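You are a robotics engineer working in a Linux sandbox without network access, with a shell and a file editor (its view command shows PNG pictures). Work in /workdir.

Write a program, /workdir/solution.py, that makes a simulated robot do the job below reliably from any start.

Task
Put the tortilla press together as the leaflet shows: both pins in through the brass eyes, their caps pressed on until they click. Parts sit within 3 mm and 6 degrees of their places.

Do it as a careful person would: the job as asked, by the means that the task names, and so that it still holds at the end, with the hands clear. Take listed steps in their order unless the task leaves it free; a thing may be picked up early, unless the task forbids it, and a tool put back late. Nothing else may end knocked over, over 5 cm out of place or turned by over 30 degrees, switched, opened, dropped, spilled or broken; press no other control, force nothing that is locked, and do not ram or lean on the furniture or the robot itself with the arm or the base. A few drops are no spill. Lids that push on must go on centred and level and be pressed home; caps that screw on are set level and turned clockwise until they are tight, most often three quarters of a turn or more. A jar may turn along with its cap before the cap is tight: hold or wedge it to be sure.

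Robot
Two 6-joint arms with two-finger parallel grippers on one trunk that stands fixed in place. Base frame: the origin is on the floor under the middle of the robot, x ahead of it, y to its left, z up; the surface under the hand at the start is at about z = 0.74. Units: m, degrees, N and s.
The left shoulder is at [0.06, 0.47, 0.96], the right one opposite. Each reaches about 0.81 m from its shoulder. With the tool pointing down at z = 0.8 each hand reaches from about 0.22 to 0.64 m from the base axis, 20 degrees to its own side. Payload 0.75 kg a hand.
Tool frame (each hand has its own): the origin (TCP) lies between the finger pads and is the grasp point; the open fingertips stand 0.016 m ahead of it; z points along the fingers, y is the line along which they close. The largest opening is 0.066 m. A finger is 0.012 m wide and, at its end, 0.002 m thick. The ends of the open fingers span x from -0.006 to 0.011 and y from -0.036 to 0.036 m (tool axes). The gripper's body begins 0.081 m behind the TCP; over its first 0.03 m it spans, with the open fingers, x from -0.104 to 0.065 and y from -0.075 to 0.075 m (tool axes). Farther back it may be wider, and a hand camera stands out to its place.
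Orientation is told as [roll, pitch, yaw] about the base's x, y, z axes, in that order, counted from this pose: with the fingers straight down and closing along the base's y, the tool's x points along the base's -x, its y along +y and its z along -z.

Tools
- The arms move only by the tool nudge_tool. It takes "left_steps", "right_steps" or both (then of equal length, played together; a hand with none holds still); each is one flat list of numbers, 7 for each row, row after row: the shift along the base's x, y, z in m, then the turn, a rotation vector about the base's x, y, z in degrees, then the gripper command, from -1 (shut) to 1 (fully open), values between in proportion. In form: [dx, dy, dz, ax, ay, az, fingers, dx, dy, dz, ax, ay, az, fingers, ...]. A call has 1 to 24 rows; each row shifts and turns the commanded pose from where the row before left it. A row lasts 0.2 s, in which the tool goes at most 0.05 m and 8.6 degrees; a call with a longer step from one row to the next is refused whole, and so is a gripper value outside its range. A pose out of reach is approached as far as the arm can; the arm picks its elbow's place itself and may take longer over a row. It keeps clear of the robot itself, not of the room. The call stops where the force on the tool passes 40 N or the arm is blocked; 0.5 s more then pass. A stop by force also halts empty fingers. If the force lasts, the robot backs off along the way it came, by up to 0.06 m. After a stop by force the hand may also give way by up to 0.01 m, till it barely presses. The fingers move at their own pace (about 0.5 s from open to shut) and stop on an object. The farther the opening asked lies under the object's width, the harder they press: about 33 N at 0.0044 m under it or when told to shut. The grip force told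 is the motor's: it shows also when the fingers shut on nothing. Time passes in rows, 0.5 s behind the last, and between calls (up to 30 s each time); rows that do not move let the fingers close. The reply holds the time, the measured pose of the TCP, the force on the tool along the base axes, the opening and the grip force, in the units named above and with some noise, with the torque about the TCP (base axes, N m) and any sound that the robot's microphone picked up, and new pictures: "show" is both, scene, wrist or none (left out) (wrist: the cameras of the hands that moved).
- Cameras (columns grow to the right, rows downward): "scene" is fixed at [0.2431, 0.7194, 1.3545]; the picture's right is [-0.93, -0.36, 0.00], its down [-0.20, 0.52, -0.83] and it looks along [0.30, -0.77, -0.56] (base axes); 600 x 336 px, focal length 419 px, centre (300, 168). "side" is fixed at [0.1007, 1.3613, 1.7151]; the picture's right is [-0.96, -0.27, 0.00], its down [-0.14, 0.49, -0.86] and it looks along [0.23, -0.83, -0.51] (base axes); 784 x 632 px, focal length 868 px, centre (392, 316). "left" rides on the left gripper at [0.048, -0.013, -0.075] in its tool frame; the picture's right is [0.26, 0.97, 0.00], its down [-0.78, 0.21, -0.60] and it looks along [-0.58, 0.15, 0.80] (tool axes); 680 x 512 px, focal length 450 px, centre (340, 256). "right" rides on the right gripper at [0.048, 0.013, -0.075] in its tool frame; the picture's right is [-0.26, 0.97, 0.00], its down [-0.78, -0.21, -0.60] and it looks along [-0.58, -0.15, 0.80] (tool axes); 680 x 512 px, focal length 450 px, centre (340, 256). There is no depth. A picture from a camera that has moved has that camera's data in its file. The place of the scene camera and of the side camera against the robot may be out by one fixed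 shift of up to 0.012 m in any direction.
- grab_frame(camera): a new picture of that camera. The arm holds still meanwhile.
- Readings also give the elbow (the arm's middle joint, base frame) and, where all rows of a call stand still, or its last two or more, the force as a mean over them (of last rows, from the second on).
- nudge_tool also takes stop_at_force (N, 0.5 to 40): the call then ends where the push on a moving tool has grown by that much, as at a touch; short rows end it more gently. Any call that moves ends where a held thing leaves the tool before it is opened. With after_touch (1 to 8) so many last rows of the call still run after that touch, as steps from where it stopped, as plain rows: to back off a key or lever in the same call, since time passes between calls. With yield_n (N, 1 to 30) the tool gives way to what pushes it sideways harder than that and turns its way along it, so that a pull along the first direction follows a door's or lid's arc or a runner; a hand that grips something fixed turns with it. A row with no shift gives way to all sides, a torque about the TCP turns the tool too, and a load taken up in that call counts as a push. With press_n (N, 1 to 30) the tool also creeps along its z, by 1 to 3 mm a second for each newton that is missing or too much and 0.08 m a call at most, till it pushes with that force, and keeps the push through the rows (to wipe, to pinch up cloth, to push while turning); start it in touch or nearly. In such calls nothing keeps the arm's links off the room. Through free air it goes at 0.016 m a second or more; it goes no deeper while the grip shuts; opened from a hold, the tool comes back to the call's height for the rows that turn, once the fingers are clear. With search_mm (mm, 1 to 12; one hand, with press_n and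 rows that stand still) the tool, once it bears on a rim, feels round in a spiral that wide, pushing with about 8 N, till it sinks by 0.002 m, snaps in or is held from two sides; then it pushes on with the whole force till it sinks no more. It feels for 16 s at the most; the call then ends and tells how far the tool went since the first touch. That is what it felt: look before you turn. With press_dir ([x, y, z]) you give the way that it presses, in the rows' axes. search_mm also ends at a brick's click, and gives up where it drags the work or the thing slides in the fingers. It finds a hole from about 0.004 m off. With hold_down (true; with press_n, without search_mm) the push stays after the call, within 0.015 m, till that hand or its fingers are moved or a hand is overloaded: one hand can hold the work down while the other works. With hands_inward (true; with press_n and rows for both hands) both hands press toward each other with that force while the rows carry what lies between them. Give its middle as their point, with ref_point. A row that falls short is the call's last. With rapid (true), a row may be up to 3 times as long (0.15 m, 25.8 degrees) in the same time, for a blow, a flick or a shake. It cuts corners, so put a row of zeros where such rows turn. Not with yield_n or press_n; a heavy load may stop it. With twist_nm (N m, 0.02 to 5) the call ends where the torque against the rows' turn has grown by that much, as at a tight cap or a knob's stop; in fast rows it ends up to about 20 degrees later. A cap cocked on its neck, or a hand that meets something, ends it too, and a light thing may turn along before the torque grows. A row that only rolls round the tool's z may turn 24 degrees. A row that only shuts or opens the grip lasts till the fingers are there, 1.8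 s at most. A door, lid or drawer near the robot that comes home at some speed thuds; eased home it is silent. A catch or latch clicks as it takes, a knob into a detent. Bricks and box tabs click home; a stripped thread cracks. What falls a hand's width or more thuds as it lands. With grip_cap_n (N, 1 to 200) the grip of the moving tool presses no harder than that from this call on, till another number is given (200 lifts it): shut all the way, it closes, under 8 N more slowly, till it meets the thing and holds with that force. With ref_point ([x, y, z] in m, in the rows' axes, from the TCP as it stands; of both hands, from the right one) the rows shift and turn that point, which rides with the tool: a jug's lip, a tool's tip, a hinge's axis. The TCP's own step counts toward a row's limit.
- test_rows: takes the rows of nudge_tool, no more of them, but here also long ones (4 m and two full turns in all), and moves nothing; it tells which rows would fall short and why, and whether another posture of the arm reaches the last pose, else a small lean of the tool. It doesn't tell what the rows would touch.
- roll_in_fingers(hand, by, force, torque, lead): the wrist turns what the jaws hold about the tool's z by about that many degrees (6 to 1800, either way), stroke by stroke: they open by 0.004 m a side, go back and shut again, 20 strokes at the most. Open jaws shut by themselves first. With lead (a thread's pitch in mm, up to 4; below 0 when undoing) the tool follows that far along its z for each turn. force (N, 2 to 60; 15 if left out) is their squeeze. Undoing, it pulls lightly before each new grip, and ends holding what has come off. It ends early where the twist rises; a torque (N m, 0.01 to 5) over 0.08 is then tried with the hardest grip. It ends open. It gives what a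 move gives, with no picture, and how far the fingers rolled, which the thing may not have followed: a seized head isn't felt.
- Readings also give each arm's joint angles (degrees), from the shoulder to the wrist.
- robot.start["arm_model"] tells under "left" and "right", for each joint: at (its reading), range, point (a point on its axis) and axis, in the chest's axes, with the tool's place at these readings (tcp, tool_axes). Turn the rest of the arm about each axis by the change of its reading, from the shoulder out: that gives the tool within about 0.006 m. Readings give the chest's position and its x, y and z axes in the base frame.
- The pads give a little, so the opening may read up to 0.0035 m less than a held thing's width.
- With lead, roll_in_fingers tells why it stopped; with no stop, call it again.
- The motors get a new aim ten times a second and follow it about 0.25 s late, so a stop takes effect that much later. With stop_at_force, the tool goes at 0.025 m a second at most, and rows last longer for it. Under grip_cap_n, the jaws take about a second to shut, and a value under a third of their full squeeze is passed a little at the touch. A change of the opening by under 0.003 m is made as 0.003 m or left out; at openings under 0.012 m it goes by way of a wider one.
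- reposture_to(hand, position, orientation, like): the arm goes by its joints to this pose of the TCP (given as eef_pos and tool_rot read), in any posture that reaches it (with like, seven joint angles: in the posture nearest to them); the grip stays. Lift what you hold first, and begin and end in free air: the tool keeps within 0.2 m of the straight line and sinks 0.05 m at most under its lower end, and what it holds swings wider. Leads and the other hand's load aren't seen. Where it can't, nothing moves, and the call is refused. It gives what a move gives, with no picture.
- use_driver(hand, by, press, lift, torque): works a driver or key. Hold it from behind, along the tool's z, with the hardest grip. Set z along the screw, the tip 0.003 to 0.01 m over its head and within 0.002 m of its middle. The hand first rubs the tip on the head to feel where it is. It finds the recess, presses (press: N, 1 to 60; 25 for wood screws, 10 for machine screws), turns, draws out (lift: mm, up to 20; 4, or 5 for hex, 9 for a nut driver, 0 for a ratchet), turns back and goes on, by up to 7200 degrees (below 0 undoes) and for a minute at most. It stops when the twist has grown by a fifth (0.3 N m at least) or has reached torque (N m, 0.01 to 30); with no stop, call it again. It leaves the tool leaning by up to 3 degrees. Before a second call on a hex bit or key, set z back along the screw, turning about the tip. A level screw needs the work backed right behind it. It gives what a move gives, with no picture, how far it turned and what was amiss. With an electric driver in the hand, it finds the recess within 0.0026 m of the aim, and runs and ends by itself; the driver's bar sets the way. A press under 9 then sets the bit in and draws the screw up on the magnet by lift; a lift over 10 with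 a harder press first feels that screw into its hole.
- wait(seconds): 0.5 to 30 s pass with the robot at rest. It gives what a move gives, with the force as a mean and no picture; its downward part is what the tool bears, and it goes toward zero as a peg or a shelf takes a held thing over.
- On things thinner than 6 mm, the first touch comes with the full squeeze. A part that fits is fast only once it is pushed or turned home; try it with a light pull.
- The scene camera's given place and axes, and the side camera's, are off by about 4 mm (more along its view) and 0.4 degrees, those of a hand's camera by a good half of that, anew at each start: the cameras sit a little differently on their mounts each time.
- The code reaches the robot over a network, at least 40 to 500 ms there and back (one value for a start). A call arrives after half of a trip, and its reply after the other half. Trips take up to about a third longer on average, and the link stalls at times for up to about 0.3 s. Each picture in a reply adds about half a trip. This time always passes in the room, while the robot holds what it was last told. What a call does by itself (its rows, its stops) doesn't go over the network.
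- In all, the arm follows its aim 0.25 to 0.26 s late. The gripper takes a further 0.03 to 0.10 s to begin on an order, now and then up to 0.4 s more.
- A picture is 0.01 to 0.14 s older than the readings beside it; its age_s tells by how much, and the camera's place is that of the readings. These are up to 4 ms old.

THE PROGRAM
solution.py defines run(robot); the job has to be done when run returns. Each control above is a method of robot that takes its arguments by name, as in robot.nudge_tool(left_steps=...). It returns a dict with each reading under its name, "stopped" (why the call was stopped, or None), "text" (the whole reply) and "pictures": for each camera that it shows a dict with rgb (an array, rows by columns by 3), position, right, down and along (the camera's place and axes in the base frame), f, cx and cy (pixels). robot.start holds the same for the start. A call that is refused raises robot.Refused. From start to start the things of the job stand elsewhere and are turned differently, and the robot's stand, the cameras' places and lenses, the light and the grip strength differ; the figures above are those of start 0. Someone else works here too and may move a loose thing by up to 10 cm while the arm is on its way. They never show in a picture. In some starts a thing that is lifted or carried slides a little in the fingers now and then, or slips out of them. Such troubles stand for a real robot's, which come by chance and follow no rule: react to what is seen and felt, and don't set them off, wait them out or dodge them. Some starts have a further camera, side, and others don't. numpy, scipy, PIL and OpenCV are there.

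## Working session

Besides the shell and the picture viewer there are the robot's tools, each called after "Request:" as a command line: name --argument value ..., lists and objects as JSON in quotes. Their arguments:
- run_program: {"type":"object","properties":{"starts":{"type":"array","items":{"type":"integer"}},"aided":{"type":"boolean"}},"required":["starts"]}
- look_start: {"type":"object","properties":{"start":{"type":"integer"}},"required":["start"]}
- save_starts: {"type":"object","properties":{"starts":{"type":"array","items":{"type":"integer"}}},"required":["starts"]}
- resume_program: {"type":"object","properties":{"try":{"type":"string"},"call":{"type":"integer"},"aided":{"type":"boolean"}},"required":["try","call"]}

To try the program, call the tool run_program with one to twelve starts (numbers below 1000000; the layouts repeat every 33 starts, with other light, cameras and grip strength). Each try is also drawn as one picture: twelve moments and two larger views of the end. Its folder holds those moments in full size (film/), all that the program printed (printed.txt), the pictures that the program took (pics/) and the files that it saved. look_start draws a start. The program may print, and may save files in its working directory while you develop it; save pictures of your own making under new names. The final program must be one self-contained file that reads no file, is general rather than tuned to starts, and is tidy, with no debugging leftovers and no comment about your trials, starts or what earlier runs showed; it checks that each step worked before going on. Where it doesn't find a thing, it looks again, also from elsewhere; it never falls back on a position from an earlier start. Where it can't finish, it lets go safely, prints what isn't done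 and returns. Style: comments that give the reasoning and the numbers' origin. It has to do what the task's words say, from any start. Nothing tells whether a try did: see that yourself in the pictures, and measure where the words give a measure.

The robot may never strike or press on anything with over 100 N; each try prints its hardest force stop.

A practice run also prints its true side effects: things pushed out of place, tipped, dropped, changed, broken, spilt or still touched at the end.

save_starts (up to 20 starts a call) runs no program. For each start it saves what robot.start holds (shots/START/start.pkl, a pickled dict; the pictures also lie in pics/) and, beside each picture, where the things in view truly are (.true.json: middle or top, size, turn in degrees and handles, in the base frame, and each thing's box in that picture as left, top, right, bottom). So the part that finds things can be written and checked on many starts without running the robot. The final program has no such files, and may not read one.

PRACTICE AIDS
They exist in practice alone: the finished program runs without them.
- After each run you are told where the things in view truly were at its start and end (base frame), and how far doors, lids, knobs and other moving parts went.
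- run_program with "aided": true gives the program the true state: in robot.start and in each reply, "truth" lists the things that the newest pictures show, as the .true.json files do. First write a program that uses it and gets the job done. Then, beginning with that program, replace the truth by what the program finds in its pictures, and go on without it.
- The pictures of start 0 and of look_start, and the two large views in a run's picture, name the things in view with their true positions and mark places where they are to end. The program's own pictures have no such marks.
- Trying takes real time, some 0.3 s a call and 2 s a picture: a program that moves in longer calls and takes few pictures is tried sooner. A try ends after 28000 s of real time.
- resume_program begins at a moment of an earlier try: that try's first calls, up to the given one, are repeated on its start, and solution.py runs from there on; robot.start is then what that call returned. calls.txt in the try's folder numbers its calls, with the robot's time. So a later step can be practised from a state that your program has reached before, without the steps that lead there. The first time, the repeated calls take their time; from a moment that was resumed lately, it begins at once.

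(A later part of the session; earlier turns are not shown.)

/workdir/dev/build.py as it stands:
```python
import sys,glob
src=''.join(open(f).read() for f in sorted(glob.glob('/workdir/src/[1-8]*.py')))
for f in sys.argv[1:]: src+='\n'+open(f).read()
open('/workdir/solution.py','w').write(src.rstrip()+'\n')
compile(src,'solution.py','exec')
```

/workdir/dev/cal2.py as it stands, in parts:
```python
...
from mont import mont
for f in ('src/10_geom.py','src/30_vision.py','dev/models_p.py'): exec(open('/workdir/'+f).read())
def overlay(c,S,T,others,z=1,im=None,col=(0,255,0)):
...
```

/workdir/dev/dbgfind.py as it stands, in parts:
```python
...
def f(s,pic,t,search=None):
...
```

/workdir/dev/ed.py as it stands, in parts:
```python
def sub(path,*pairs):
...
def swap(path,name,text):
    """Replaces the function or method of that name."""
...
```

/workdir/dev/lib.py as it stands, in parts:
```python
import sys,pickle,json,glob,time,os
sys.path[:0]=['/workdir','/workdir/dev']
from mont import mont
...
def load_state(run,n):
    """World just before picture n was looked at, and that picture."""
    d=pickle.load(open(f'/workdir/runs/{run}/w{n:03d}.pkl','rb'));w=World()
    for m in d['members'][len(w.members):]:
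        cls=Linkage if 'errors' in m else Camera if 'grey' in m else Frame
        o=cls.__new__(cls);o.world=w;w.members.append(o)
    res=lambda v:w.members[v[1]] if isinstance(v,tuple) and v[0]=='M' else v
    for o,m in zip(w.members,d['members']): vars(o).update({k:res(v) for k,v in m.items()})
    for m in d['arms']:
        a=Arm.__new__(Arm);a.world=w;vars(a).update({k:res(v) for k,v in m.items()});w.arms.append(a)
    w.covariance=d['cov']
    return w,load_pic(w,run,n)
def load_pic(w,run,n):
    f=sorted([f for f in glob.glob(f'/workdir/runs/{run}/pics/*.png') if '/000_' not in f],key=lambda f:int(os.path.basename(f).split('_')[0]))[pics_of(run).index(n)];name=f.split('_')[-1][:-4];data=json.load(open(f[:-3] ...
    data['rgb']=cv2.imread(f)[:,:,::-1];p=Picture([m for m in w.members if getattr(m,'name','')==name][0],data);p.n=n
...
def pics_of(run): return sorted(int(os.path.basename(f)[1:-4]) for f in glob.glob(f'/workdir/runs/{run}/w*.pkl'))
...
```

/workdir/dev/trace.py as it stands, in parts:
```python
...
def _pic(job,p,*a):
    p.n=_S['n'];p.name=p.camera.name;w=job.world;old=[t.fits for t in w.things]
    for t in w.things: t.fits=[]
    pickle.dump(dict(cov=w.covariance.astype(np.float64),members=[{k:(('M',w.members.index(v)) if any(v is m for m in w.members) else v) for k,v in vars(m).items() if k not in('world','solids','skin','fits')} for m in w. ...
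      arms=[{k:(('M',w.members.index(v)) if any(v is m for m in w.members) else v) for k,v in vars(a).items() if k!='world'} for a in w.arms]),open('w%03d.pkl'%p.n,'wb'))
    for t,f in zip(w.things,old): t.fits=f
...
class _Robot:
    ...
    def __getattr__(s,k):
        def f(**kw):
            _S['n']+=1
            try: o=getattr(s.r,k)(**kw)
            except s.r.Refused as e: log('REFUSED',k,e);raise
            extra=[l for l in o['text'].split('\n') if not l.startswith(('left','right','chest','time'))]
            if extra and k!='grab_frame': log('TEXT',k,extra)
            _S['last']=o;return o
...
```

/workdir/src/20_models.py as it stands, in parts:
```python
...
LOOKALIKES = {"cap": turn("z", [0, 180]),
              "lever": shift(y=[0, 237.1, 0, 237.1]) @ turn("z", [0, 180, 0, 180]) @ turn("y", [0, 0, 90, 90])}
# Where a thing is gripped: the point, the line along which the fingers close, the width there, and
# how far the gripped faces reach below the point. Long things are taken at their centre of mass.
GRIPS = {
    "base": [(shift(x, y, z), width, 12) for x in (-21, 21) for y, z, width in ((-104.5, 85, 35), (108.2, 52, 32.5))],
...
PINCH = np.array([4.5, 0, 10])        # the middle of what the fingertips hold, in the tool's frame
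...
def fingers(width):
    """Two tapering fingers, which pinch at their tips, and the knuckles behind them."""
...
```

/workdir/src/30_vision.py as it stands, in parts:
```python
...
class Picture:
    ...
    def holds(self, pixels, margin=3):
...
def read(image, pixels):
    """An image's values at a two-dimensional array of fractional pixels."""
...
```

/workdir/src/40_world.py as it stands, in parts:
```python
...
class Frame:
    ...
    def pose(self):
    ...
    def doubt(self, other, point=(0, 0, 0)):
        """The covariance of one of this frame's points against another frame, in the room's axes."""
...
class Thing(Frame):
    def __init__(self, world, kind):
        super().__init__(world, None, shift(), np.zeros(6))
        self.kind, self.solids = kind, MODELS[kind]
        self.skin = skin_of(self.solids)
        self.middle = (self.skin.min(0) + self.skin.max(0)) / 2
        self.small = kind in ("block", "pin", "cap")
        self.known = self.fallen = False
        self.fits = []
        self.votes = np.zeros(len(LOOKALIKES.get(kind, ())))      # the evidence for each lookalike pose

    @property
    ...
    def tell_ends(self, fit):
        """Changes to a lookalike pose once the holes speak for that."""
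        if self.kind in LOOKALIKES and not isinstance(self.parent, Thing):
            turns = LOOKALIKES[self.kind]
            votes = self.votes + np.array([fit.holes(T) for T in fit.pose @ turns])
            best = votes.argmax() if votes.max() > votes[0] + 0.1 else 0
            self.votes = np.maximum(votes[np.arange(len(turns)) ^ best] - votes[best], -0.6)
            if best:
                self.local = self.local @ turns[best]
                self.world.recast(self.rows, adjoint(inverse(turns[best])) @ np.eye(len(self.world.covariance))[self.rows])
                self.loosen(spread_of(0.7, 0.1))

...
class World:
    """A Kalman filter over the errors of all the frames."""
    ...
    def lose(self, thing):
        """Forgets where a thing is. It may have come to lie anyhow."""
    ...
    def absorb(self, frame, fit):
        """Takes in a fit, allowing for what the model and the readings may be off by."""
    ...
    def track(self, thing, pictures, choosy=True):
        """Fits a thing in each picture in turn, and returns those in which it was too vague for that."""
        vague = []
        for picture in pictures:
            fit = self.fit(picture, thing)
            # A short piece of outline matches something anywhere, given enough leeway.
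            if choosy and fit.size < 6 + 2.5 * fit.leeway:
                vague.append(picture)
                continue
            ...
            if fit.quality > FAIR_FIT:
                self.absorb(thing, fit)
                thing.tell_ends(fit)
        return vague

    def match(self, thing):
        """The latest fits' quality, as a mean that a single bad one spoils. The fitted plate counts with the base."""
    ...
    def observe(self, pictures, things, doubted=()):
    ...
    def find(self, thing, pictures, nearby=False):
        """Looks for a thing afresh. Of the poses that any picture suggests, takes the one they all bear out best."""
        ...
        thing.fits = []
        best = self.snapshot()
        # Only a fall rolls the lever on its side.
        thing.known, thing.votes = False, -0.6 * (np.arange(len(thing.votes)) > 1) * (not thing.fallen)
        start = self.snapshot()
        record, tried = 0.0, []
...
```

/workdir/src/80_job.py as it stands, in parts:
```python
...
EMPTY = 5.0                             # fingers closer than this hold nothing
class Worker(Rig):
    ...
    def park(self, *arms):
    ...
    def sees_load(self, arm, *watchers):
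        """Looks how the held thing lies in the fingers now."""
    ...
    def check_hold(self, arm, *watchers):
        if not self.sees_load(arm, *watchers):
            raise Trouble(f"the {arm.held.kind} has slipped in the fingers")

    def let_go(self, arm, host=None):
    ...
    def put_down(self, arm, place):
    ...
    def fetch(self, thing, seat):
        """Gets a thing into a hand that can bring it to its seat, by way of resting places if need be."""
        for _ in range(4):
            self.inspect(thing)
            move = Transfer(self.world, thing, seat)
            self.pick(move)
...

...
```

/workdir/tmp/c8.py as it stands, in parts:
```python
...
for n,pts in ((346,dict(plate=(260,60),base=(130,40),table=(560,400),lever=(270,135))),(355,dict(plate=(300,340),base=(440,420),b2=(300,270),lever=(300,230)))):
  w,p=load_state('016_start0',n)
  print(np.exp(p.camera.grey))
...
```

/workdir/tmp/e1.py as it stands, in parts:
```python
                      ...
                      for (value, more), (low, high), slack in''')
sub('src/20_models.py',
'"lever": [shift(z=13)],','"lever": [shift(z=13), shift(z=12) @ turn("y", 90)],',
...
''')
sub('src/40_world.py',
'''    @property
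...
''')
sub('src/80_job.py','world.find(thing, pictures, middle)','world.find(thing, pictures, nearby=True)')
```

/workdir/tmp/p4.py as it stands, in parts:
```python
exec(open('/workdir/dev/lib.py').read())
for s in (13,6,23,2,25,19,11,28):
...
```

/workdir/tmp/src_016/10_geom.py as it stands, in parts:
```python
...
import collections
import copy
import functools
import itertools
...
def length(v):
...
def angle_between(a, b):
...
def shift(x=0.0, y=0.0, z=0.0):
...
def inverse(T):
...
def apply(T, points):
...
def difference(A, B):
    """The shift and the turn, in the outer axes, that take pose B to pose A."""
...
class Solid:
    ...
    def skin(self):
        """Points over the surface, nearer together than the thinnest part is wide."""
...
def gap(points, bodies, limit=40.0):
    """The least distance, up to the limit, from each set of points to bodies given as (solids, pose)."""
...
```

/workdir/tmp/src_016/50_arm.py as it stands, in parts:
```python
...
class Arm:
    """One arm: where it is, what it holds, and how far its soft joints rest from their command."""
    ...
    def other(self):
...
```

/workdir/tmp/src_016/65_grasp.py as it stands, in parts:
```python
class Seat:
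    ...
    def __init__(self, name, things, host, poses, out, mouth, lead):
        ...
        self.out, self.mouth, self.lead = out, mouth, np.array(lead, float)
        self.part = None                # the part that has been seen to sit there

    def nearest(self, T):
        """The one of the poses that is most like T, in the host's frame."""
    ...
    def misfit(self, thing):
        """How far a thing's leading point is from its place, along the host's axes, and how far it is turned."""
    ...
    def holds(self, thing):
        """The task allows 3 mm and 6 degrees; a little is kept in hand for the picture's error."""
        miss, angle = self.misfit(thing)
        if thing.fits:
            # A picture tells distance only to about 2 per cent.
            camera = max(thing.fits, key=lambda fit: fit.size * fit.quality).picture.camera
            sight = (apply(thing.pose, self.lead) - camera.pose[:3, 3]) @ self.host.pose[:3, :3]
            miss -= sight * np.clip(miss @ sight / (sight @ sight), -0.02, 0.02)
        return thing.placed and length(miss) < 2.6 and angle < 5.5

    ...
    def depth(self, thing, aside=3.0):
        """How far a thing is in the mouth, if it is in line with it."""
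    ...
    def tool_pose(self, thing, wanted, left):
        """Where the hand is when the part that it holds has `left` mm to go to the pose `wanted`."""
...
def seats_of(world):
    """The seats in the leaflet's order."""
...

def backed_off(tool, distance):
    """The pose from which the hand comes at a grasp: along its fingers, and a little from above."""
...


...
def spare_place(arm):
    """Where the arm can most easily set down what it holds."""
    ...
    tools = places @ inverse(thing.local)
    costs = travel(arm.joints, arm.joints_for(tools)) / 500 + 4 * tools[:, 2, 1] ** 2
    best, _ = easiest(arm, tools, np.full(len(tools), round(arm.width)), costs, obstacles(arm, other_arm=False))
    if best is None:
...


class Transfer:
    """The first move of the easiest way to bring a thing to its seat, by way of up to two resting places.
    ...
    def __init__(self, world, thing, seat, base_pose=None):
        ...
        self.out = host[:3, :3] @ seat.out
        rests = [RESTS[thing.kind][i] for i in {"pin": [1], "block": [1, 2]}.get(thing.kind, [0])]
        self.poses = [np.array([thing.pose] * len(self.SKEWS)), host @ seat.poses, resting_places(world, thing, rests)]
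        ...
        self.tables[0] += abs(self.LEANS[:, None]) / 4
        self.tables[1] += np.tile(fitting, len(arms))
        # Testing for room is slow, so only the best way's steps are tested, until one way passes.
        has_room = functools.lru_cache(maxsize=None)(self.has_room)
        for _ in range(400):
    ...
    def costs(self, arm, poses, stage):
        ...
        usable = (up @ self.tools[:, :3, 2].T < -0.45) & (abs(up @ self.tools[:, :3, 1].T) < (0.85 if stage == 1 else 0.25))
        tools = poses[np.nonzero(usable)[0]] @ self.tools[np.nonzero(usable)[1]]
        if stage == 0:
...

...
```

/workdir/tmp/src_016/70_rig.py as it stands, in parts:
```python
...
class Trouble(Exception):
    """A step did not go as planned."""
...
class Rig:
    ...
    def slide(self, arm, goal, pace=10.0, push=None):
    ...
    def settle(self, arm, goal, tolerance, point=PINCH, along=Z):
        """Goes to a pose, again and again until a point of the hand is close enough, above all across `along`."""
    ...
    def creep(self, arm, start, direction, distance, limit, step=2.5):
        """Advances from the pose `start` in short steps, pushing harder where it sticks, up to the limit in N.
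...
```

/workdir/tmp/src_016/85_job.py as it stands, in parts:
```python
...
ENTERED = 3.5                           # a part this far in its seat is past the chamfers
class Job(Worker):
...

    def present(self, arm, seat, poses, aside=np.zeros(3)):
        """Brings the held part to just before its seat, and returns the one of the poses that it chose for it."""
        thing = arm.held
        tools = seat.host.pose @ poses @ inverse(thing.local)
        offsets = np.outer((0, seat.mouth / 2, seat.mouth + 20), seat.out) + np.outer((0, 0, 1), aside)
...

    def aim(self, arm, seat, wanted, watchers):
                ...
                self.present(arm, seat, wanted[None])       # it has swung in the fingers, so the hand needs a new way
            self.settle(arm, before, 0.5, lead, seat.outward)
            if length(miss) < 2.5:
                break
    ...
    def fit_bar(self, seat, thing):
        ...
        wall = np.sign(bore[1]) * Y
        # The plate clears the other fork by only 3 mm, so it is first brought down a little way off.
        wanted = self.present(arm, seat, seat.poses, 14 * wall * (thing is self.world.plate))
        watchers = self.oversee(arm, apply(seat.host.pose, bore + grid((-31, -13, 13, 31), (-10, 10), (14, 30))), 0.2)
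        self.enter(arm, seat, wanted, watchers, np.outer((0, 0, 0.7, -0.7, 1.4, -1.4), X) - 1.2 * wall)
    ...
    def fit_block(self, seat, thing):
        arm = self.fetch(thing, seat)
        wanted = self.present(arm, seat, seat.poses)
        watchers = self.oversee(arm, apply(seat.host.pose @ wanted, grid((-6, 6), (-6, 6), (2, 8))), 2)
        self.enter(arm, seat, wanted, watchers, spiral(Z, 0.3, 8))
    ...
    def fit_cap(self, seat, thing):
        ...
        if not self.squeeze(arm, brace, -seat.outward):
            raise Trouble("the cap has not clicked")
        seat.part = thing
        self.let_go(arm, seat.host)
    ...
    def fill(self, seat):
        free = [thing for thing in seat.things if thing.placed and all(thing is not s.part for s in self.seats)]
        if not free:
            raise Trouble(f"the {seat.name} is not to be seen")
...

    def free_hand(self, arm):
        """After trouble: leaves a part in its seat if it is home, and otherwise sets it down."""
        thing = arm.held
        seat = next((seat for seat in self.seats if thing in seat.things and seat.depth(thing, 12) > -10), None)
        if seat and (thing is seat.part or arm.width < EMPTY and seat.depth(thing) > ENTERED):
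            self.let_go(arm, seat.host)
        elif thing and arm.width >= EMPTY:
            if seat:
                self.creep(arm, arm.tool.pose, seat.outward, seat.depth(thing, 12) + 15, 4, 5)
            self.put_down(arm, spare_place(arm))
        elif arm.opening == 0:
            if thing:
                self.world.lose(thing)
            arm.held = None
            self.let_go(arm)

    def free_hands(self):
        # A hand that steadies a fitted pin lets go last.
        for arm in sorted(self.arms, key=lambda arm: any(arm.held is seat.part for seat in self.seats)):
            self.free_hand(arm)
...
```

```bash
cd /workdir && cat > tmp/e2.py <<'E'
import sys;sys.path.insert(0,'/workdir/dev')
from ed import *
sub('src/40_world.py',
'''        self.votes = np.zeros(len(LOOKALIKES.get(kind, ())))      # the evidence for each lookalike pose
''','''        self.lookalikes = LOOKALIKES.get(kind, shift([0]))
        self.votes = np.zeros(len(self.lookalikes))         # the evidence for each
''',
'''        if self.kind in LOOKALIKES and not isinstance(self.parent, Thing):
            turns = LOOKALIKES[self.kind]
''','''        turns = self.lookalikes
        if len(turns) > 1 and not isinstance(self.parent, Thing):
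''',
'''        # Only a fall rolls the lever on its side.
        thing.known, thing.votes = False, -0.6 * (np.arange(len(thing.votes)) > 1) * (not thing.fallen)
''','''        thing.known = False
''',
'''        self.absorb(thing, fit)
        thing.tell_ends(fit)
        thing.known, thing.fits = True, [fit]
''','''        self.absorb(thing, fit)
        thing.votes = -0.6 * abs((T @ thing.lookalikes)[:, 2, 0]) * (not thing.fallen)  # only a fall rolls the lever over
        thing.tell_ends(fit)
        thing.known, thing.fits = True, [fit]
''')
sub('src/20_models.py',
'''# how far the gripped faces reach below the point. Long things are taken at their centre of mass.
''','''# how far beyond the point there is room for the fingers. Long things are taken near their centre of mass.
''')
sub('src/65_grasp.py',
'''def backed_off(tool, distance):''','''def exposure(world, thing, places):
    """What speaks against these resting places: near the board's edge a thing might come to fall off the table."""
    outermost = (abs(apply(inverse(world.board.pose) @ places, thing.skin[::5])[..., :2]) - (340, 165)).max((1, 2))
    return np.maximum(outermost + 40, 0) / 80


def backed_off(tool, distance):''',
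'''/ 500 + 4 * tools[:, 2, 1] ** 2
''','''/ 500 + 4 * tools[:, 2, 1] ** 2 + exposure(arm.world, thing, places)
''',
'''{"pin": [1], "block": [1, 2]}''','''{"pin": [1], "block": [1, 2], "lever": [0, 1]}''',
'''        self.tables[1] += np.tile(fitting, len(arms))
''','''        self.tables[1] += np.tile(fitting, len(arms))
        self.tables[2] += exposure(world, thing, self.poses[2])[:, None] / 2
''',
'''        tools = poses[np.nonzero(usable)[0]]''','''        if stage == 1 and self.thing is self.world.lever:
            usable |= abs(up @ self.tools[:, :3, 1].T) > 0.85     # one that lay on its side goes in with the hand level
        tools = poses[np.nonzero(usable)[0]]''')
sub('src/80_job.py',
'''        if not self.sees_load(arm, *watchers):
            raise Trouble(f"the {arm.held.kind} has slipped in the fingers")
''','''        """What hangs by the very fingertips has to be set down and taken again."""
        thing = arm.held
        if not self.sees_load(arm, *watchers) or gap(PINCH[None], [(thing.solids, thing.local)]) > -1:
            raise Trouble(f"the {thing.kind} has slipped in the fingers")
''')
sub('src/10_geom.py','import copy\n','import contextlib\nimport copy\n')
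sub('src/85_job.py',
'''    def present(self, arm, seat, poses, aside=np.zeros(3)):
        """Brings the held part to just before its seat, and returns the one of the poses that it chose for it."""
        thing = arm.held
''','''    def present(self, arm, seat, poses):
        """Brings the held part to just before its seat, and returns the one of the poses that it chose for it."""
        thing = arm.held
        # The plate clears the tall fork by only 3 mm, so it waits a little way off, over the low one.
        aside = np.array([0, 12, 14]) * (thing is self.world.plate)
''',
'''            self.settle(arm, before, 0.5, lead, seat.outward)
''','''            elif length(np.cross(miss, seat.outward)) > 7:
                self.slide(arm, seat.tool_pose(thing, wanted, seat.mouth + 3 + max(-0.8 * miss @ seat.outward, 0)), 6)
            else:
                self.settle(arm, before, 0.5, lead, seat.outward)
''',
'''        for _ in range(4):
            self.check_hold(arm, *watchers)
            if not (seat.host.seen or self.world.base.seen):''','''        for _ in range(6):
            self.check_hold(arm, *watchers)
            if not (seat.host.seen or self.world.base.seen):''',
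'''        # The plate clears the other fork by only 3 mm, so it is first brought down a little way off.
        wanted = self.present(arm, seat, seat.poses, 14 * wall * (thing is self.world.plate))
''','''        wanted = self.present(arm, seat, seat.poses)
''',
'''            if seat:
                self.creep(arm, arm.tool.pose, seat.outward, seat.depth(thing, 12) + 15, 4, 5)
''','''            if seat:
                with contextlib.suppress(Trouble):      # at full stretch the arm has to leave by a curve
                    self.creep(arm, arm.tool.pose, seat.outward, seat.depth(thing, 12) + 15, 4, 5)
''')
swap('src/85_job.py','finish','''
    def give_up(self, arm):
        """Lowers whatever is still held onto what is under it, and takes the hand away."""
        if arm.held:
            self.creep(arm, arm.tool.pose, -Z, 150, 1, 5)
            self.let_go(arm)
        self.park(arm)

    def finish(self):
        """Ends with both hands open and clear, whatever has happened."""
        for step in (self.free_hands, *(functools.partial(self.give_up, arm) for arm in self.arms)):
            try:
                step()
            except (Trouble, self.robot.Refused) as trouble:
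                print(f"Could not clear the hands: {trouble}.")
        missing = [seat.name for seat in self.seats if not seat.part]
        print("Not done: " + ", ".join(missing) + "." if missing else "The press is assembled.")
''')
E
python3 tmp/e2.py && sed -i 's/^near=.*/near=th.known/' dev/dbgfind.py && grep -n "def aim" -A24 src/85_job.py && cat > tmp/c13.py <<'E'
import sys;sys.path.insert(0,'/workdir/dev')
from lib import *
for run,n,near in (('016_start0',346,False),('016_start0',355,True),('016_start14',388,True)):
    w,p=load_state(run,n);t0=time.time()
    for t in w.things:
        if len(t.votes)!=len(t.lookalikes): t.votes=np.zeros(1)
    w.observe([p],w.things[:3]);print([(t.kind,[round(f.quality,2) for f in t.fits]) for t in w.things[:3]])
    th=w.lever;print(w.find(th,[p],near),apply(th.pose,th.middle),th.pose[:3,1],th.pose[2,:3],th.votes,[f.quality for f in th.fits],time.time()-t0)
    try: tr=Transfer(w,th,seats_of(w)[4]);print(tr.cost,tr.arm.name,tr.width,tr.steps,time.time()-t0)
    except Trouble as e: print(e)
for n in (139,141,184,192):
    w,p=load_state('016_start8',n);w.observe([p],w.things[:2]);print([(t.kind,[round(f.quality,2) for f in t.fits]) for t in w.things[:2]])
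E
OMP_NUM_THREADS=1 python3 tmp/c13.py | sed 's/np.float64//g'
```

```text
58:    def aim(self, arm, seat, wanted, watchers):
59-        """Lines the held part up 3 mm before the mouth, and returns the tool's pose for that."""
60-        thing = arm.held
61-        for _ in range(6):
62-            self.check_hold(arm, *watchers)
63-            if not (seat.host.seen or self.world.base.seen):
64-                raise Trouble("the press has moved")
65-            before = seat.tool_pose(thing, wanted, seat.mouth + 3)
66-            lead = apply(thing.local, seat.lead)
67-            miss = apply(before, lead) - apply(arm.tool.pose, lead)
68-            if length(difference(before, arm.tool.pose)[3:]) > 12:
69-                self.present(arm, seat, wanted[None])       # it has swung in the fingers, so the hand needs a new way
70-            elif length(np.cross(miss, seat.outward)) > 7:
71-                self.slide(arm, seat.tool_pose(thing, wanted, seat.mouth + 3 + max(-0.8 * miss @ seat.outward, 0)), 6)
72-            else:
73-                self.settle(arm, before, 0.5, lead, seat.outward)
74-            if length(miss) < 2.5:
75-                break
76-        return before
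77-
78-    def enter(self, arm, seat, wanted, watchers, offsets):
79-        """Tries the held part in the mouth; where it does not go in, tries again a little aside."""
80-        thing = arm.held
81-        for offset in offsets:
82-            before = self.aim(arm, seat, shift(*offset) @ wanted, watchers)
[('base', [(0.61)]), ('plate', [(0.51)]), ('board', [(0.79)])]
True [ 443.55 -137.78  764.94] [ 1.   -0.06 -0.  ] [-1. -0. -0.] [ 0.  -0.5 -0.3 -0.3] [(0.8490238956074656)] 2.901172399520874
4.3123655 right 26 [(0, np.int64(2), np.int64(720)), (1, np.int64(1), np.int64(720))] 4.0002357959747314
[('base', [(0.44)]), ('plate', [(0.78)]), ('board', [(0.82)])]
True [ 444.04 -137.71  763.99] [ 1.   -0.07  0.  ] [-1.    0.    0.01] [ 0.   -0.5  -0.46 -0.5 ] [(0.8281569929168143)] 3.747929811477661
4.295924 right 26 [(0, np.int64(2), np.int64(720)), (1, np.int64(1), np.int64(720))] 4.770078897476196
[('base', [(0.89)]), ('plate', [(0.76)]), ('board', [(0.7)])]
True [ 332.95 -210.15  764.81] [-0.51  0.86  0.01] [0.01 0.01 1.  ] [ 0.   -0.49 -0.6  -0.6 ] [(0.8557480288019662)] 1.2349534034729004
0.04622393 right 24 [(0, np.int64(0), np.int64(389)), (1, np.int64(0), np.int64(389))] 2.297555446624756
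[('base', [(0.62)]), ('plate', [(0.29)])]
[('base', [(0.64)]), ('plate', [(0.29)])]
[('base', [(0.76)]), ('plate', [(0.67)])]
[('base', [(0.7)]), ('plate', [])]
```

```bash
cd /workdir && cat > tmp/e3.py <<'E'
import sys;sys.path.insert(0,'/workdir/dev')
from ed import *
sub('src/85_job.py',
'''            elif length(np.cross(miss, seat.outward)) > 7:
                self.slide(arm, seat.tool_pose(thing, wanted, seat.mouth + 3 + max(-0.8 * miss @ seat.outward, 0)), 6)
''','''            elif length(across) > 7:
                self.slide(arm, shift(*across) @ arm.tool.pose, 6)      # coming in on a slant, it could catch
''',
'''            if length(difference(before, arm.tool.pose)[3:]) > 12:
''','''            across = miss - seat.outward * (miss @ seat.outward)
            if length(difference(before, arm.tool.pose)[3:]) > 12:
''')
E
python3 tmp/e3.py; cat > dev/res.py <<'E'
# res.py run n [extra code]: builds a solution that carries on from picture n of that run
import sys,base64,subprocess,zlib
run,n=sys.argv[1],int(sys.argv[2]);extra=sys.argv[3] if len(sys.argv)>3 else 'pass'
blob=base64.b64encode(zlib.compress(open(f'/workdir/runs/{run}/w{n:03d}.pkl','rb').read())).decode()
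open('/workdir/tmp/x_res.py','w').write(f'''
import base64,zlib
def _init(job,robot):
    d=pickle.loads(zlib.decompress(base64.b64decode("{blob}")));w=World()
    for m in d['members'][len(w.members):]:
        cls=Linkage if 'errors' in m else Camera if 'grey' in m else Frame
        o=cls.__new__(cls);o.world=w;w.members.append(o)
    res=lambda v:w.members[v[1]] if isinstance(v,tuple) and v[0]=='M' else v
    for o,m in zip(w.members,d['members']): vars(o).update({{k:res(v) for k,v in m.items()}})
    for m in d['arms']:
        a=Arm.__new__(Arm);a.world=w;vars(a).update({{k:res(v) for k,v in m.items()}});w.arms.append(a)
    for t in w.things:
        if len(t.votes)!=len(t.lookalikes): t.votes=np.zeros(1)
    w.covariance=d['cov'];job.robot,job.world,job.arms,job.clicked=robot,w,w.arms,False
    job.fixed=[m for m in w.members if getattr(m,'name','') in('scene','side')]
    job.earlier=[m for m in w.members if getattr(m,'name','')=='earlier'][0];job.seats=seats_of(w)
    for s in job.seats: s.part=next((t for t in s.things if t.parent is s.host and s.holds(t)),None)
    _S['job']=job
    {extra}
Job.__init__=_init
''')
subprocess.run(['python3','/workdir/dev/build.py','/workdir/dev/trace.py','/workdir/dev/x_1.py','/workdir/tmp/x_res.py'],check=True)
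E
python3 - <<'E'
import sys;sys.path.insert(0,'/workdir/dev')
from ed import *
sub('dev/lib.py',"    w.covariance=d['cov']\n","    w.covariance=d['cov']\n    for t in w.things:\n        if len(t.votes)!=len(t.lookalikes): t.votes=np.zeros(1)\n")
E
python3 dev/res.py 016_start0 343
```

```text
(no output)
```

Request:
resume_program --try "016_start0" --call 343

```text
start 0: the program ran to its end; ended at 1145 s after 182 calls; force stops 2, the hardest at 41 N; side effects: none; picture: runs/017_start0/film.png
truly, at the start (base frame, m): press base middle [0.437, -0.046, 0.805], turned -107.0 degrees; top plate middle [0.548, 0.234, 0.772], turned 179.0 degrees; brass wear block middle [0.597, -0.262, 0.766], turned -54.0 degrees; walnut lever middle [0.467, -0.208, 0.765], turned -88.0 degrees; red-headed pivot pin middle [0.492, -0.32, 0.762], turned 174.0 degrees; red-headed pivot pin middle [0.417, -0.322, 0.762], turned 174.0 degrees; red pin cap middle [0.331, 0.208, 0.762], turned 176.0 degrees; red pin cap middle [0.333, 0.118, 0.762], turned 176.0 degrees; grey prep board middle [0.459, -0.058, 0.752], turned -88.0 degrees
truly, at the end (base frame, m): press base middle [0.436, -0.165, 0.805], turned -100.0 degrees; top plate middle [0.451, -0.168, 0.797], turned -100.0 degrees; brass wear block middle [0.485, -0.174, 0.819], turned -100.0 degrees; walnut lever middle [0.454, -0.173, 0.846], turned -103.0 degrees; red-headed pivot pin middle [0.537, -0.187, 0.804], turned -10.0 degrees; red-headed pivot pin middle [0.419, -0.321, 0.762], turned 174.0 degrees; red pin cap middle [0.331, 0.209, 0.762], turned 177.0 degrees; red pin cap middle [0.545, -0.142, 0.804], turned -10.0 degrees; red tape gun middle [0.524, 0.469, 0.769],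 turned 10.0 degrees; brown carton back bottom flap middle [0.361, 0.675, 0.751], turned to 0.0 degrees (shut 90.0, open 0.0); brown carton back wall middle [0.45, 0.675, 0.751], turned to 178.0 degrees (shut 90.0, open 0.0)
truly, parts that move: brown carton back bottom flap turns from 90 (shut) to 0 (open) degrees: 0 at the start, 0 to 0 on the way, 0 at the end; brown carton back wall turns from 90 (shut) to 0 (open) degrees: 178 at the start, 178 to 178 on the way, 178 at the end; brown carton back top flap turns from 90 (shut) to 0 (open) degrees: 0 at the start, 0 to 0 on the way, 0 at the end
Trouble: the lever has slipped in the fingers.
Trouble: stopped in row 4 (right hand): the arm was blocked; the commanded pose is now the measured one.
Trouble: stopped in row 6 (right hand): the force on the tool passed its limit at 41 N (the readings are from after the stop); the commanded pose is now the measured one.
Trouble: stopped in row 6 (right hand): the force on the tool passed its limit at 40 N (the readings are from after the stop); the commanded pose is now the measured one.
Trouble: there is no room for the pin.
Could not clear the hands: there is no room for the pin.
Not done: hinge pin, hinge cap, lever pin, lever cap.
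```

```bash
cd /workdir; W=230 dev/tr 017_start0 0 182 | sed 's/| top plate [^|]*//; s/| hinge cap[^|]*//g;s/| wear[^|]*//g' | grep -v "^ *[0-9]* \(free_hand\|assemble\|survey\|watch\)" | cut -c1-170 | head -90
```

```text
 2 seen [1, 2] bas:s48/33,s70/88 pla:s67/10,s74/23 boa:s87/96,s78/118 lea:s63/157,s74/181 
 2 find lever False [447.3 -45.2 975.1] -90 [-0.1 0.1 1.] []
 4 seen [4] bas:r60/133 pla:r51/52 boa:r78/171 lea:r82/69 pin:r73/66 pin:r69/37 | hinge pin [0.2 1.3 0.1] 1.3
 4 find lever True [443.6 -137.7 764.9] 171 [-1 -0 -0.] [(84, 131)]
 6 seen [6] bas:r75/66 pla:r66/22 boa:r82/150 lev:r73/110 lea:r60/80 pin:r66/57 
 9 seen [9] bas:l75/209 pla:l90/155 boa:l80/121 lev:l91/95 lea:l65/27 blo:l53/30 pin:l69/31 cap:l86/37 | hinge pin [0.2 0.8 1.2] 1.3 
 11 seen [11] bas:l68/112 pla:l78/24 boa:l75/137 lea:l57/21 cap:l83/35 
 11 fill lever
 11 fit_bar lever lever
 11 inspect lever
 13 seen [13] bas:r77/197 pla:r80/139 boa:r83/112 
 13 keep
 16 seen [16] bas:r78/143 pla:r83/134 boa:r73/160 
 16 find lever True [443.2 -139.1 764.] -67 [-1 0 0.] [(83, 179), (85, 109)]
 16 plan 4.3 right z [0 -0 -1.] x [1 -0.1 0.] place None
 16 pick
 20 seen [20] bas:r66/123 pla:r66/96 lev:r73/179 
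 22 seen [22] bas:r59/117 pla:r85/32 lev:r67/212 
 27 seen [27] bas:r98/13 pla:r89/49 lev:r76/211 
 27 present right lever
 31 oversee right 0.2
 32 enter right lever [0 -100 93.]
 34 seen [33, 34] bas:l79/189 pla:r83/56,l85/82 lev:r79/211,l60/71 | lever [1.6 0.6 45.] 4.3 slip [-0.3 0.1 9.1 -1.6 -3.1 0.]
 34 TROUBLE the lever has slipped in the fingers
 34 put_down right [573 -255 765.]
 37 seen [37] lev:r83/211 slip [-1 -0 9.1 -1 -2.9 -0.]
 39 creep right [482 -206 794.] 14.0 1.0
 44 let_go right
 51 seen [50, 51] bas:s52/33,s69/86 pla:s69/7,s73/22 boa:s84/98,s79/116 lev:s75/13 lea:s62/154,s73/182 
 53 seen [53] bas:r71/138 pla:r55/53 boa:r79/171 lev:r78/110 lea:r80/72 blo:r42/8 pin:r76/66 pin:r65/36 | hinge pin [0.3 0.4 1.1] 1.2
 55 seen [55] bas:r85/89 pla:r68/24 boa:r82/152 lev:r70/124 lea:r58/75 pin:r68/58 
 58 seen [58] bas:l76/202 pla:l89/151 boa:l80/127 lev:l86/37 lea:l64/44 blo:l54/29 pin:l88/30 cap:l87/37 | hinge pin [0.2 0.2 1.6] 1.4 
 60 seen [60] bas:l71/113 pla:l80/24 boa:l74/137 lea:l57/22 cap:l80/32 
 60 fill lever
 60 fit_bar lever lever
 60 inspect lever
 62 seen [62] bas:r66/124 pla:r66/33 boa:r84/123 
 62 find lever True [470.1 -200.6 764.2] -118 [0 0 -1.] [(77, 204)]
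 62 keep
 64 seen [64] bas:l64/123 pla:l83/100 boa:l78/165 
 64 find lever True [470.8 -201.1 764.7] 55 [-1 -0 0.] [(78, 171), (69, 207)]
 64 plan 1.2 right z [0 0 -1.] x [-0.9 0.5 -0.] place None
 64 pick
 67 seen [67] bas:r81/14 lev:r83/174 
 69 seen [69] lev:r85/204 
 74 seen [74] lev:r86/203 slip [1 -0.1 0.3 0.8 -0.5 0.1]
 74 present right lever
 76 oversee right 0.2
 77 enter right lever [0 -100 93.]
 79 seen [78, 79] bas:l83/201 pla:r86/72,l86/70 lev:r83/202,l52/54 | lever [-1 2.2 42.5] 0.4 slip [0.7 -0.1 1.4 1.1 -1 0.1]
 88 seen [87, 88] bas:r52/44,l83/206 pla:r83/70,l84/66 lev:r81/203,l60/54 | lever [0.3 -1.8 28.6] 0.3 slip [-0 -0.1 1.7 1.1 -1 0.1]
 97 seen [96, 97] bas:r60/44,l82/206 pla:r82/66,l86/67 lev:r81/204,l59/52 | lever [0.5 0.5 29.] 0.3 slip [-0.2 -0.1 1.7 1 -1.1 0.1]
 100 creep right [432 -40 875.] 10.0 2.4
 107 seen [106, 107] bas:r34/22,l83/213 pla:r86/56,l87/67 lev:r80/177,l63/47 | lever [-0.6 0.7 19.6] 0.5 slip [-1 -0.1 1.6 0.9 -0.8 0.2]
 107 creep right [433 -40 865.] 30.0 2.4
 120 seen [119, 120] bas:r70/19,l82/217 pla:r69/61,l91/62 lev:r80/132,l82/29 | lever [-0.7 1 0.8] 0.6 slip [-0.7 -0.1 1.4 0.8 -0.6 0.4]
 120 creep right [433 -40 846.] 5.0 1.0
 123 let_go right base
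 126 confirm lever lever
 128 seen [127, 128] bas:r77/82,l83/219 pla:r89/64,l89/79 lev:r85/113,l74/38 | lever [-0.1 -0.1 0.6] 2.2
 128 fill lever pin
 128 inspect pin
 130 seen [130] bas:r66/170 pla:r81/117 boa:r82/31 pin:r70/63 | hinge pin [0.1 0.3 0.9] 1.0
 130 fit_pin lever pin pin
 130 inspect pin
 132 seen [132] bas:r69/173 pla:r80/132 boa:r83/24 pin:r66/71 | hinge pin [0.1 0.4 1.] 0.9
 132 plan 0.0 right z [0.1 0.6 -0.8] x [0 -0.8 -0.6] place None
 132 pick
 136 seen [136] bas:r41/125 pla:r81/105 pin:r79/129 | hinge pin [0.1 0.6 0.1] 0.8
 139 seen [139] bas:r59/162 pla:r86/73 pin:r75/165 | hinge pin [0.2 0.7 -0.2] 0.8
 143 seen [143] bas:r64/131 pla:r82/60 pin:r66/131 | hinge pin [1.2 -0.6 -0.2] 0.9 slip [0.8 0.1 -0.9 0.4 -2 1.4]
 143 present right lever pin
 144 TEXT nudge_tool ['stops so far: 1', 'stopped in row 4 (right hand): the arm was blocked; the commanded pose is now the measured one']
 144 recommand right
 145 TEXT reposture_to ['stops so far: 1']
 145 TROUBLE stopped in row 4 (right hand): the arm was blocked; the commanded pose is now the measured one
 145 creep right [523 -81 816.] 85.6 4.0 5.0
 146 TEXT nudge_tool ['stops so far: 1']
 147 TEXT nudge_tool ['stops so far: 1']
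 148 TEXT nudge_tool ['stops so far: 1']
 149 TEXT nudge_tool ['stops so far: 1']
 150 TEXT nudge_tool ['stops so far: 1']
 151 TEXT nudge_tool ['stops so far: 1']
 152 TEXT nudge_tool ['stops so far: 1']
 153 TEXT nudge_tool ['stops so far: 1']
 154 TEXT nudge_tool ['stops so far: 1']
 155 TEXT nudge_tool ['stops so far: 1']
 156 TEXT nudge_tool ['stops so far: 1']
 157 TEXT nudge_tool ['stops so far: 1']
 158 TEXT nudge_tool ['stops so far: 1']
```

```bash
cd /workdir && cat > tmp/c14.py <<'E'
import sys;sys.path.insert(0,'/workdir/dev')
from lib import *
for n in pics_of('016_start0')[28:62:3]:
    w,p=load_state('016_start0',n);s=seats_of(w)[1]
    for t in w.pins:
        if t.parent: print(n,type(t.parent).__name__,*s.misfit(t),np.sqrt(np.diag(t.doubt(w.base,s.lead))))
E
OMP_NUM_THREADS=1 python3 tmp/c14.py
```

```text
163 Frame [77.1  -0.27  0.07] 0.03565329220563077 [0.89 1.21 2.36]
191 Frame [16.94 -0.79  1.24] 0.2556495379321623 [1.18 1.54 2.49]
205 Thing [1.06 0.58 0.09] 0.6361651440707176 [1.   0.96 1.15]
217 Thing [ 1.06  0.74 -0.07] 0.8467033871257748 [1.   0.97 1.15]
230 Frame [ 0.02  1.26 -1.  ] 0.9949821775068067 [2.21 1.56 3.19]
242 Frame [ 0.38  1.92 -1.19] 1.0517420296847306 [2.2  1.44 3.19]
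273 Thing [-0.82  2.39 -0.95] 1.1176394652899166 [2.75 1.83 3.58]
```

```bash
cd /workdir && cat > tmp/e4.py <<'E'
import sys;sys.path.insert(0,'/workdir/dev')
from ed import *
swap('src/65_grasp.py','misfit','''
    def misfit(self, thing, point=None):
        """How far a point of a thing, if none is given the leading one, is from its place along the host's axes,
        and how far the thing is turned."""
        T, wanted = inverse(self.host.pose) @ thing.pose, self.nearest(thing.pose)
        angle = angle_between(T[:3, 0], X) if self.round else length(difference(T, wanted)[3:])
        point = self.lead if point is None else point
        return apply(T, point) - apply(wanted, point), angle
''')
sub('src/65_grasp.py',
'''        self.part = None                # the part that has been seen to sit there
''','''        self.round = len(self.poses) > 2
        self.part = None                # the part that has been seen to sit there
''',
'''        miss, angle = self.misfit(thing)
        if thing.fits:
''','''        # Of a fitted pin only the head shows. That tells little of its lean, which the bores see to anyway.
        miss, angle = self.misfit(thing, (0, 0, 0) if self.round else None)
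        if thing.fits:
''',
'''length(miss) < 2.6 and angle < 5.5''','''length(miss) < 2.6 and angle < (12 if self.round else 5.5)''',
'''            sight = (apply(thing.pose, self.lead) - camera.pose[:3, 3]) @ self.host.pose[:3, :3]
''','''            sight = (thing.pose - camera.pose)[:3, 3] @ self.host.pose[:3, :3]
''')
sub('src/85_job.py',
'''            raise Trouble("the cap has not clicked")
''','''            # If it has clicked at some other time, it withstands a light pull.
            self.creep(arm, arm.tool.pose, seat.outward, 12, 4, 4)
            self.check_hold(arm)
            if not seat.holds(thing):
                raise Trouble("the cap has not clicked")
''',
'''        free = [thing for thing in seat.things if thing.placed and all(thing is not s.part for s in self.seats)]
''','''        rivals = [other for other in self.seats if other is not seat and other.things is seat.things]
        free = [thing for thing in seat.things
                if thing.placed and not any(thing is other.part or other.depth(thing, 12) > 0 for other in rivals)]
''')
swap('src/85_job.py','free_hand','''
    def free_hand(self, arm):
        """After trouble: leaves a part in its seat if it is home or fast, and otherwise sets it down."""
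        thing = arm.held
        seat = next((seat for seat in self.seats if thing in seat.things and seat.depth(thing, 12) > -10), None)
        if seat and thing is not seat.part and arm.width >= EMPTY:
            with contextlib.suppress(Trouble):          # at full stretch the arm has to leave by a curve
                self.creep(arm, arm.tool.pose, seat.outward, seat.depth(thing, 12) + 15, 4, 5)
                self.sees_load(arm)
        if seat and (thing is seat.part or seat.depth(thing, 6) > ENTERED):
            self.let_go(arm, seat.host)
        elif thing and arm.width >= EMPTY:
            self.put_down(arm, spare_place(arm))
        elif arm.opening == 0:
            if thing:
                self.world.lose(thing)
            arm.held = None
            self.let_go(arm)
''')
sub('dev/trace.py',"if not l.startswith(('left','right','chest','time'))","if not l.startswith(('left','right','chest','time','stops so far'))")
E
python3 tmp/e4.py; python3 dev/build.py dev/trace.py dev/x_1.py; rm -rf tmp/src_018; cp -r src tmp/src_018; (OMP_NUM_THREADS=1 python3 dev/t_plan.py 15 17 18 20 22 24 & OMP_NUM_THREADS=1 python3 dev/t_plan.py 26 27 29 30 31 32; wait) | sed 's/  */ /g'
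```

```text
26 [420. -20.] -90 6s a3.6>0.3 [420. -20.] -90 e0|rT12|pla 1.3l|pin 0.0r|cap 0.2l|blo 0.2r|lev 0.2r|pin 0.0r|cap 0.0l
15 [420. 0.] -90 7s a37.1>0.0 [420. 0.] -90 e0|mv lev 3.1|rT12|pla 0.1l|pin 0.0r|cap 0.3l|blo 0.3r|lev 0.1r|pin 0.0r|cap 0.1l
27 [420. 0.] -90 6s a6.5>0.0 [420. 0.] -90 e0|mv lev 2.6|rT12|pla 0.1l|pin 0.0r|cap 0.3l|blo 0.4r|lev 0.3l|pin 0.0r|cap 0.1l
17 [420. 0.] -90 6s a10.8>0.0 [420. 0.] -90 e0|lT12|pla 0.7l|pin 0.0r|cap 0.0l|blo 0.3r|lev 0.1r|pin 0.0r|cap 0.0l
29 [420. 0.] -90 6s a5.1>0.0 [420. 0.] -90 e0|rT12|pla 1.6l|pin 0.0r|cap 0.2l|blo 0.2r|lev 0.2r|pin 0.0r|cap 0.0l
18 [420. 20.] -90 6s a1.7>0.3 [420. 20.] -90 e0|lT12|pla 0.1l|pin 0.1r|cap 1.3l|blo 0.6r|lev 0.2r|pin 0.0r|cap 0.7l
30 [420. 0.] -90 6s a2.2>0.0 [420. 0.] -90 e0|mv pla 2.5|lT12|pla 0.2l|pin 0.0r|cap 0.4l|blo 0.7r|lev 0.1r|pin 0.0r|cap 0.1l
20 [420. 0.] -90 8s a11.7>0.0 [420. 0.] -90 e0|mv lev 2.8|lT12|pla 0.2l|pin 0.0r|cap 0.1l|blo 0.2r|lev 0.3l|pin 0.0r|cap 0.0l
31 [420. 0.] -90 7s a12.0>0.0 [420. 0.] -90 e0|mv lev 2.2|rT12|pla 0.1l|pin 0.0r|cap 0.0l|blo 1.6r|lev 0.1r|pin 0.0r|cap 0.0l
22 [452. 0.] -90 8s a68.8>1.1 [452. 0.] -90 e-1|mv lev 3.2|rT12|pla 0.7l|pin 0.2r|cap 0.1l|blo 1.6r|lev 0.2r|pin 0.0r|cap 0.0l
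32 [420. 0.] -90 8s a11.4>0.0 [420. 0.] -90 e0|mv pla 2.5|lT12|pla 0.1l|pin 0.0r|cap 0.0l|blo 0.4r|lev 0.1r|pin 0.0r|cap 0.0l
24 [420. 0.] -90 6s a4.1>0.0 [420. 0.] -90 e0|lT12|pla 0.1l|pin 0.0r|cap 0.1l|blo 1.2r|lev 0.1r|pin 0.0r|cap 0.0l
```

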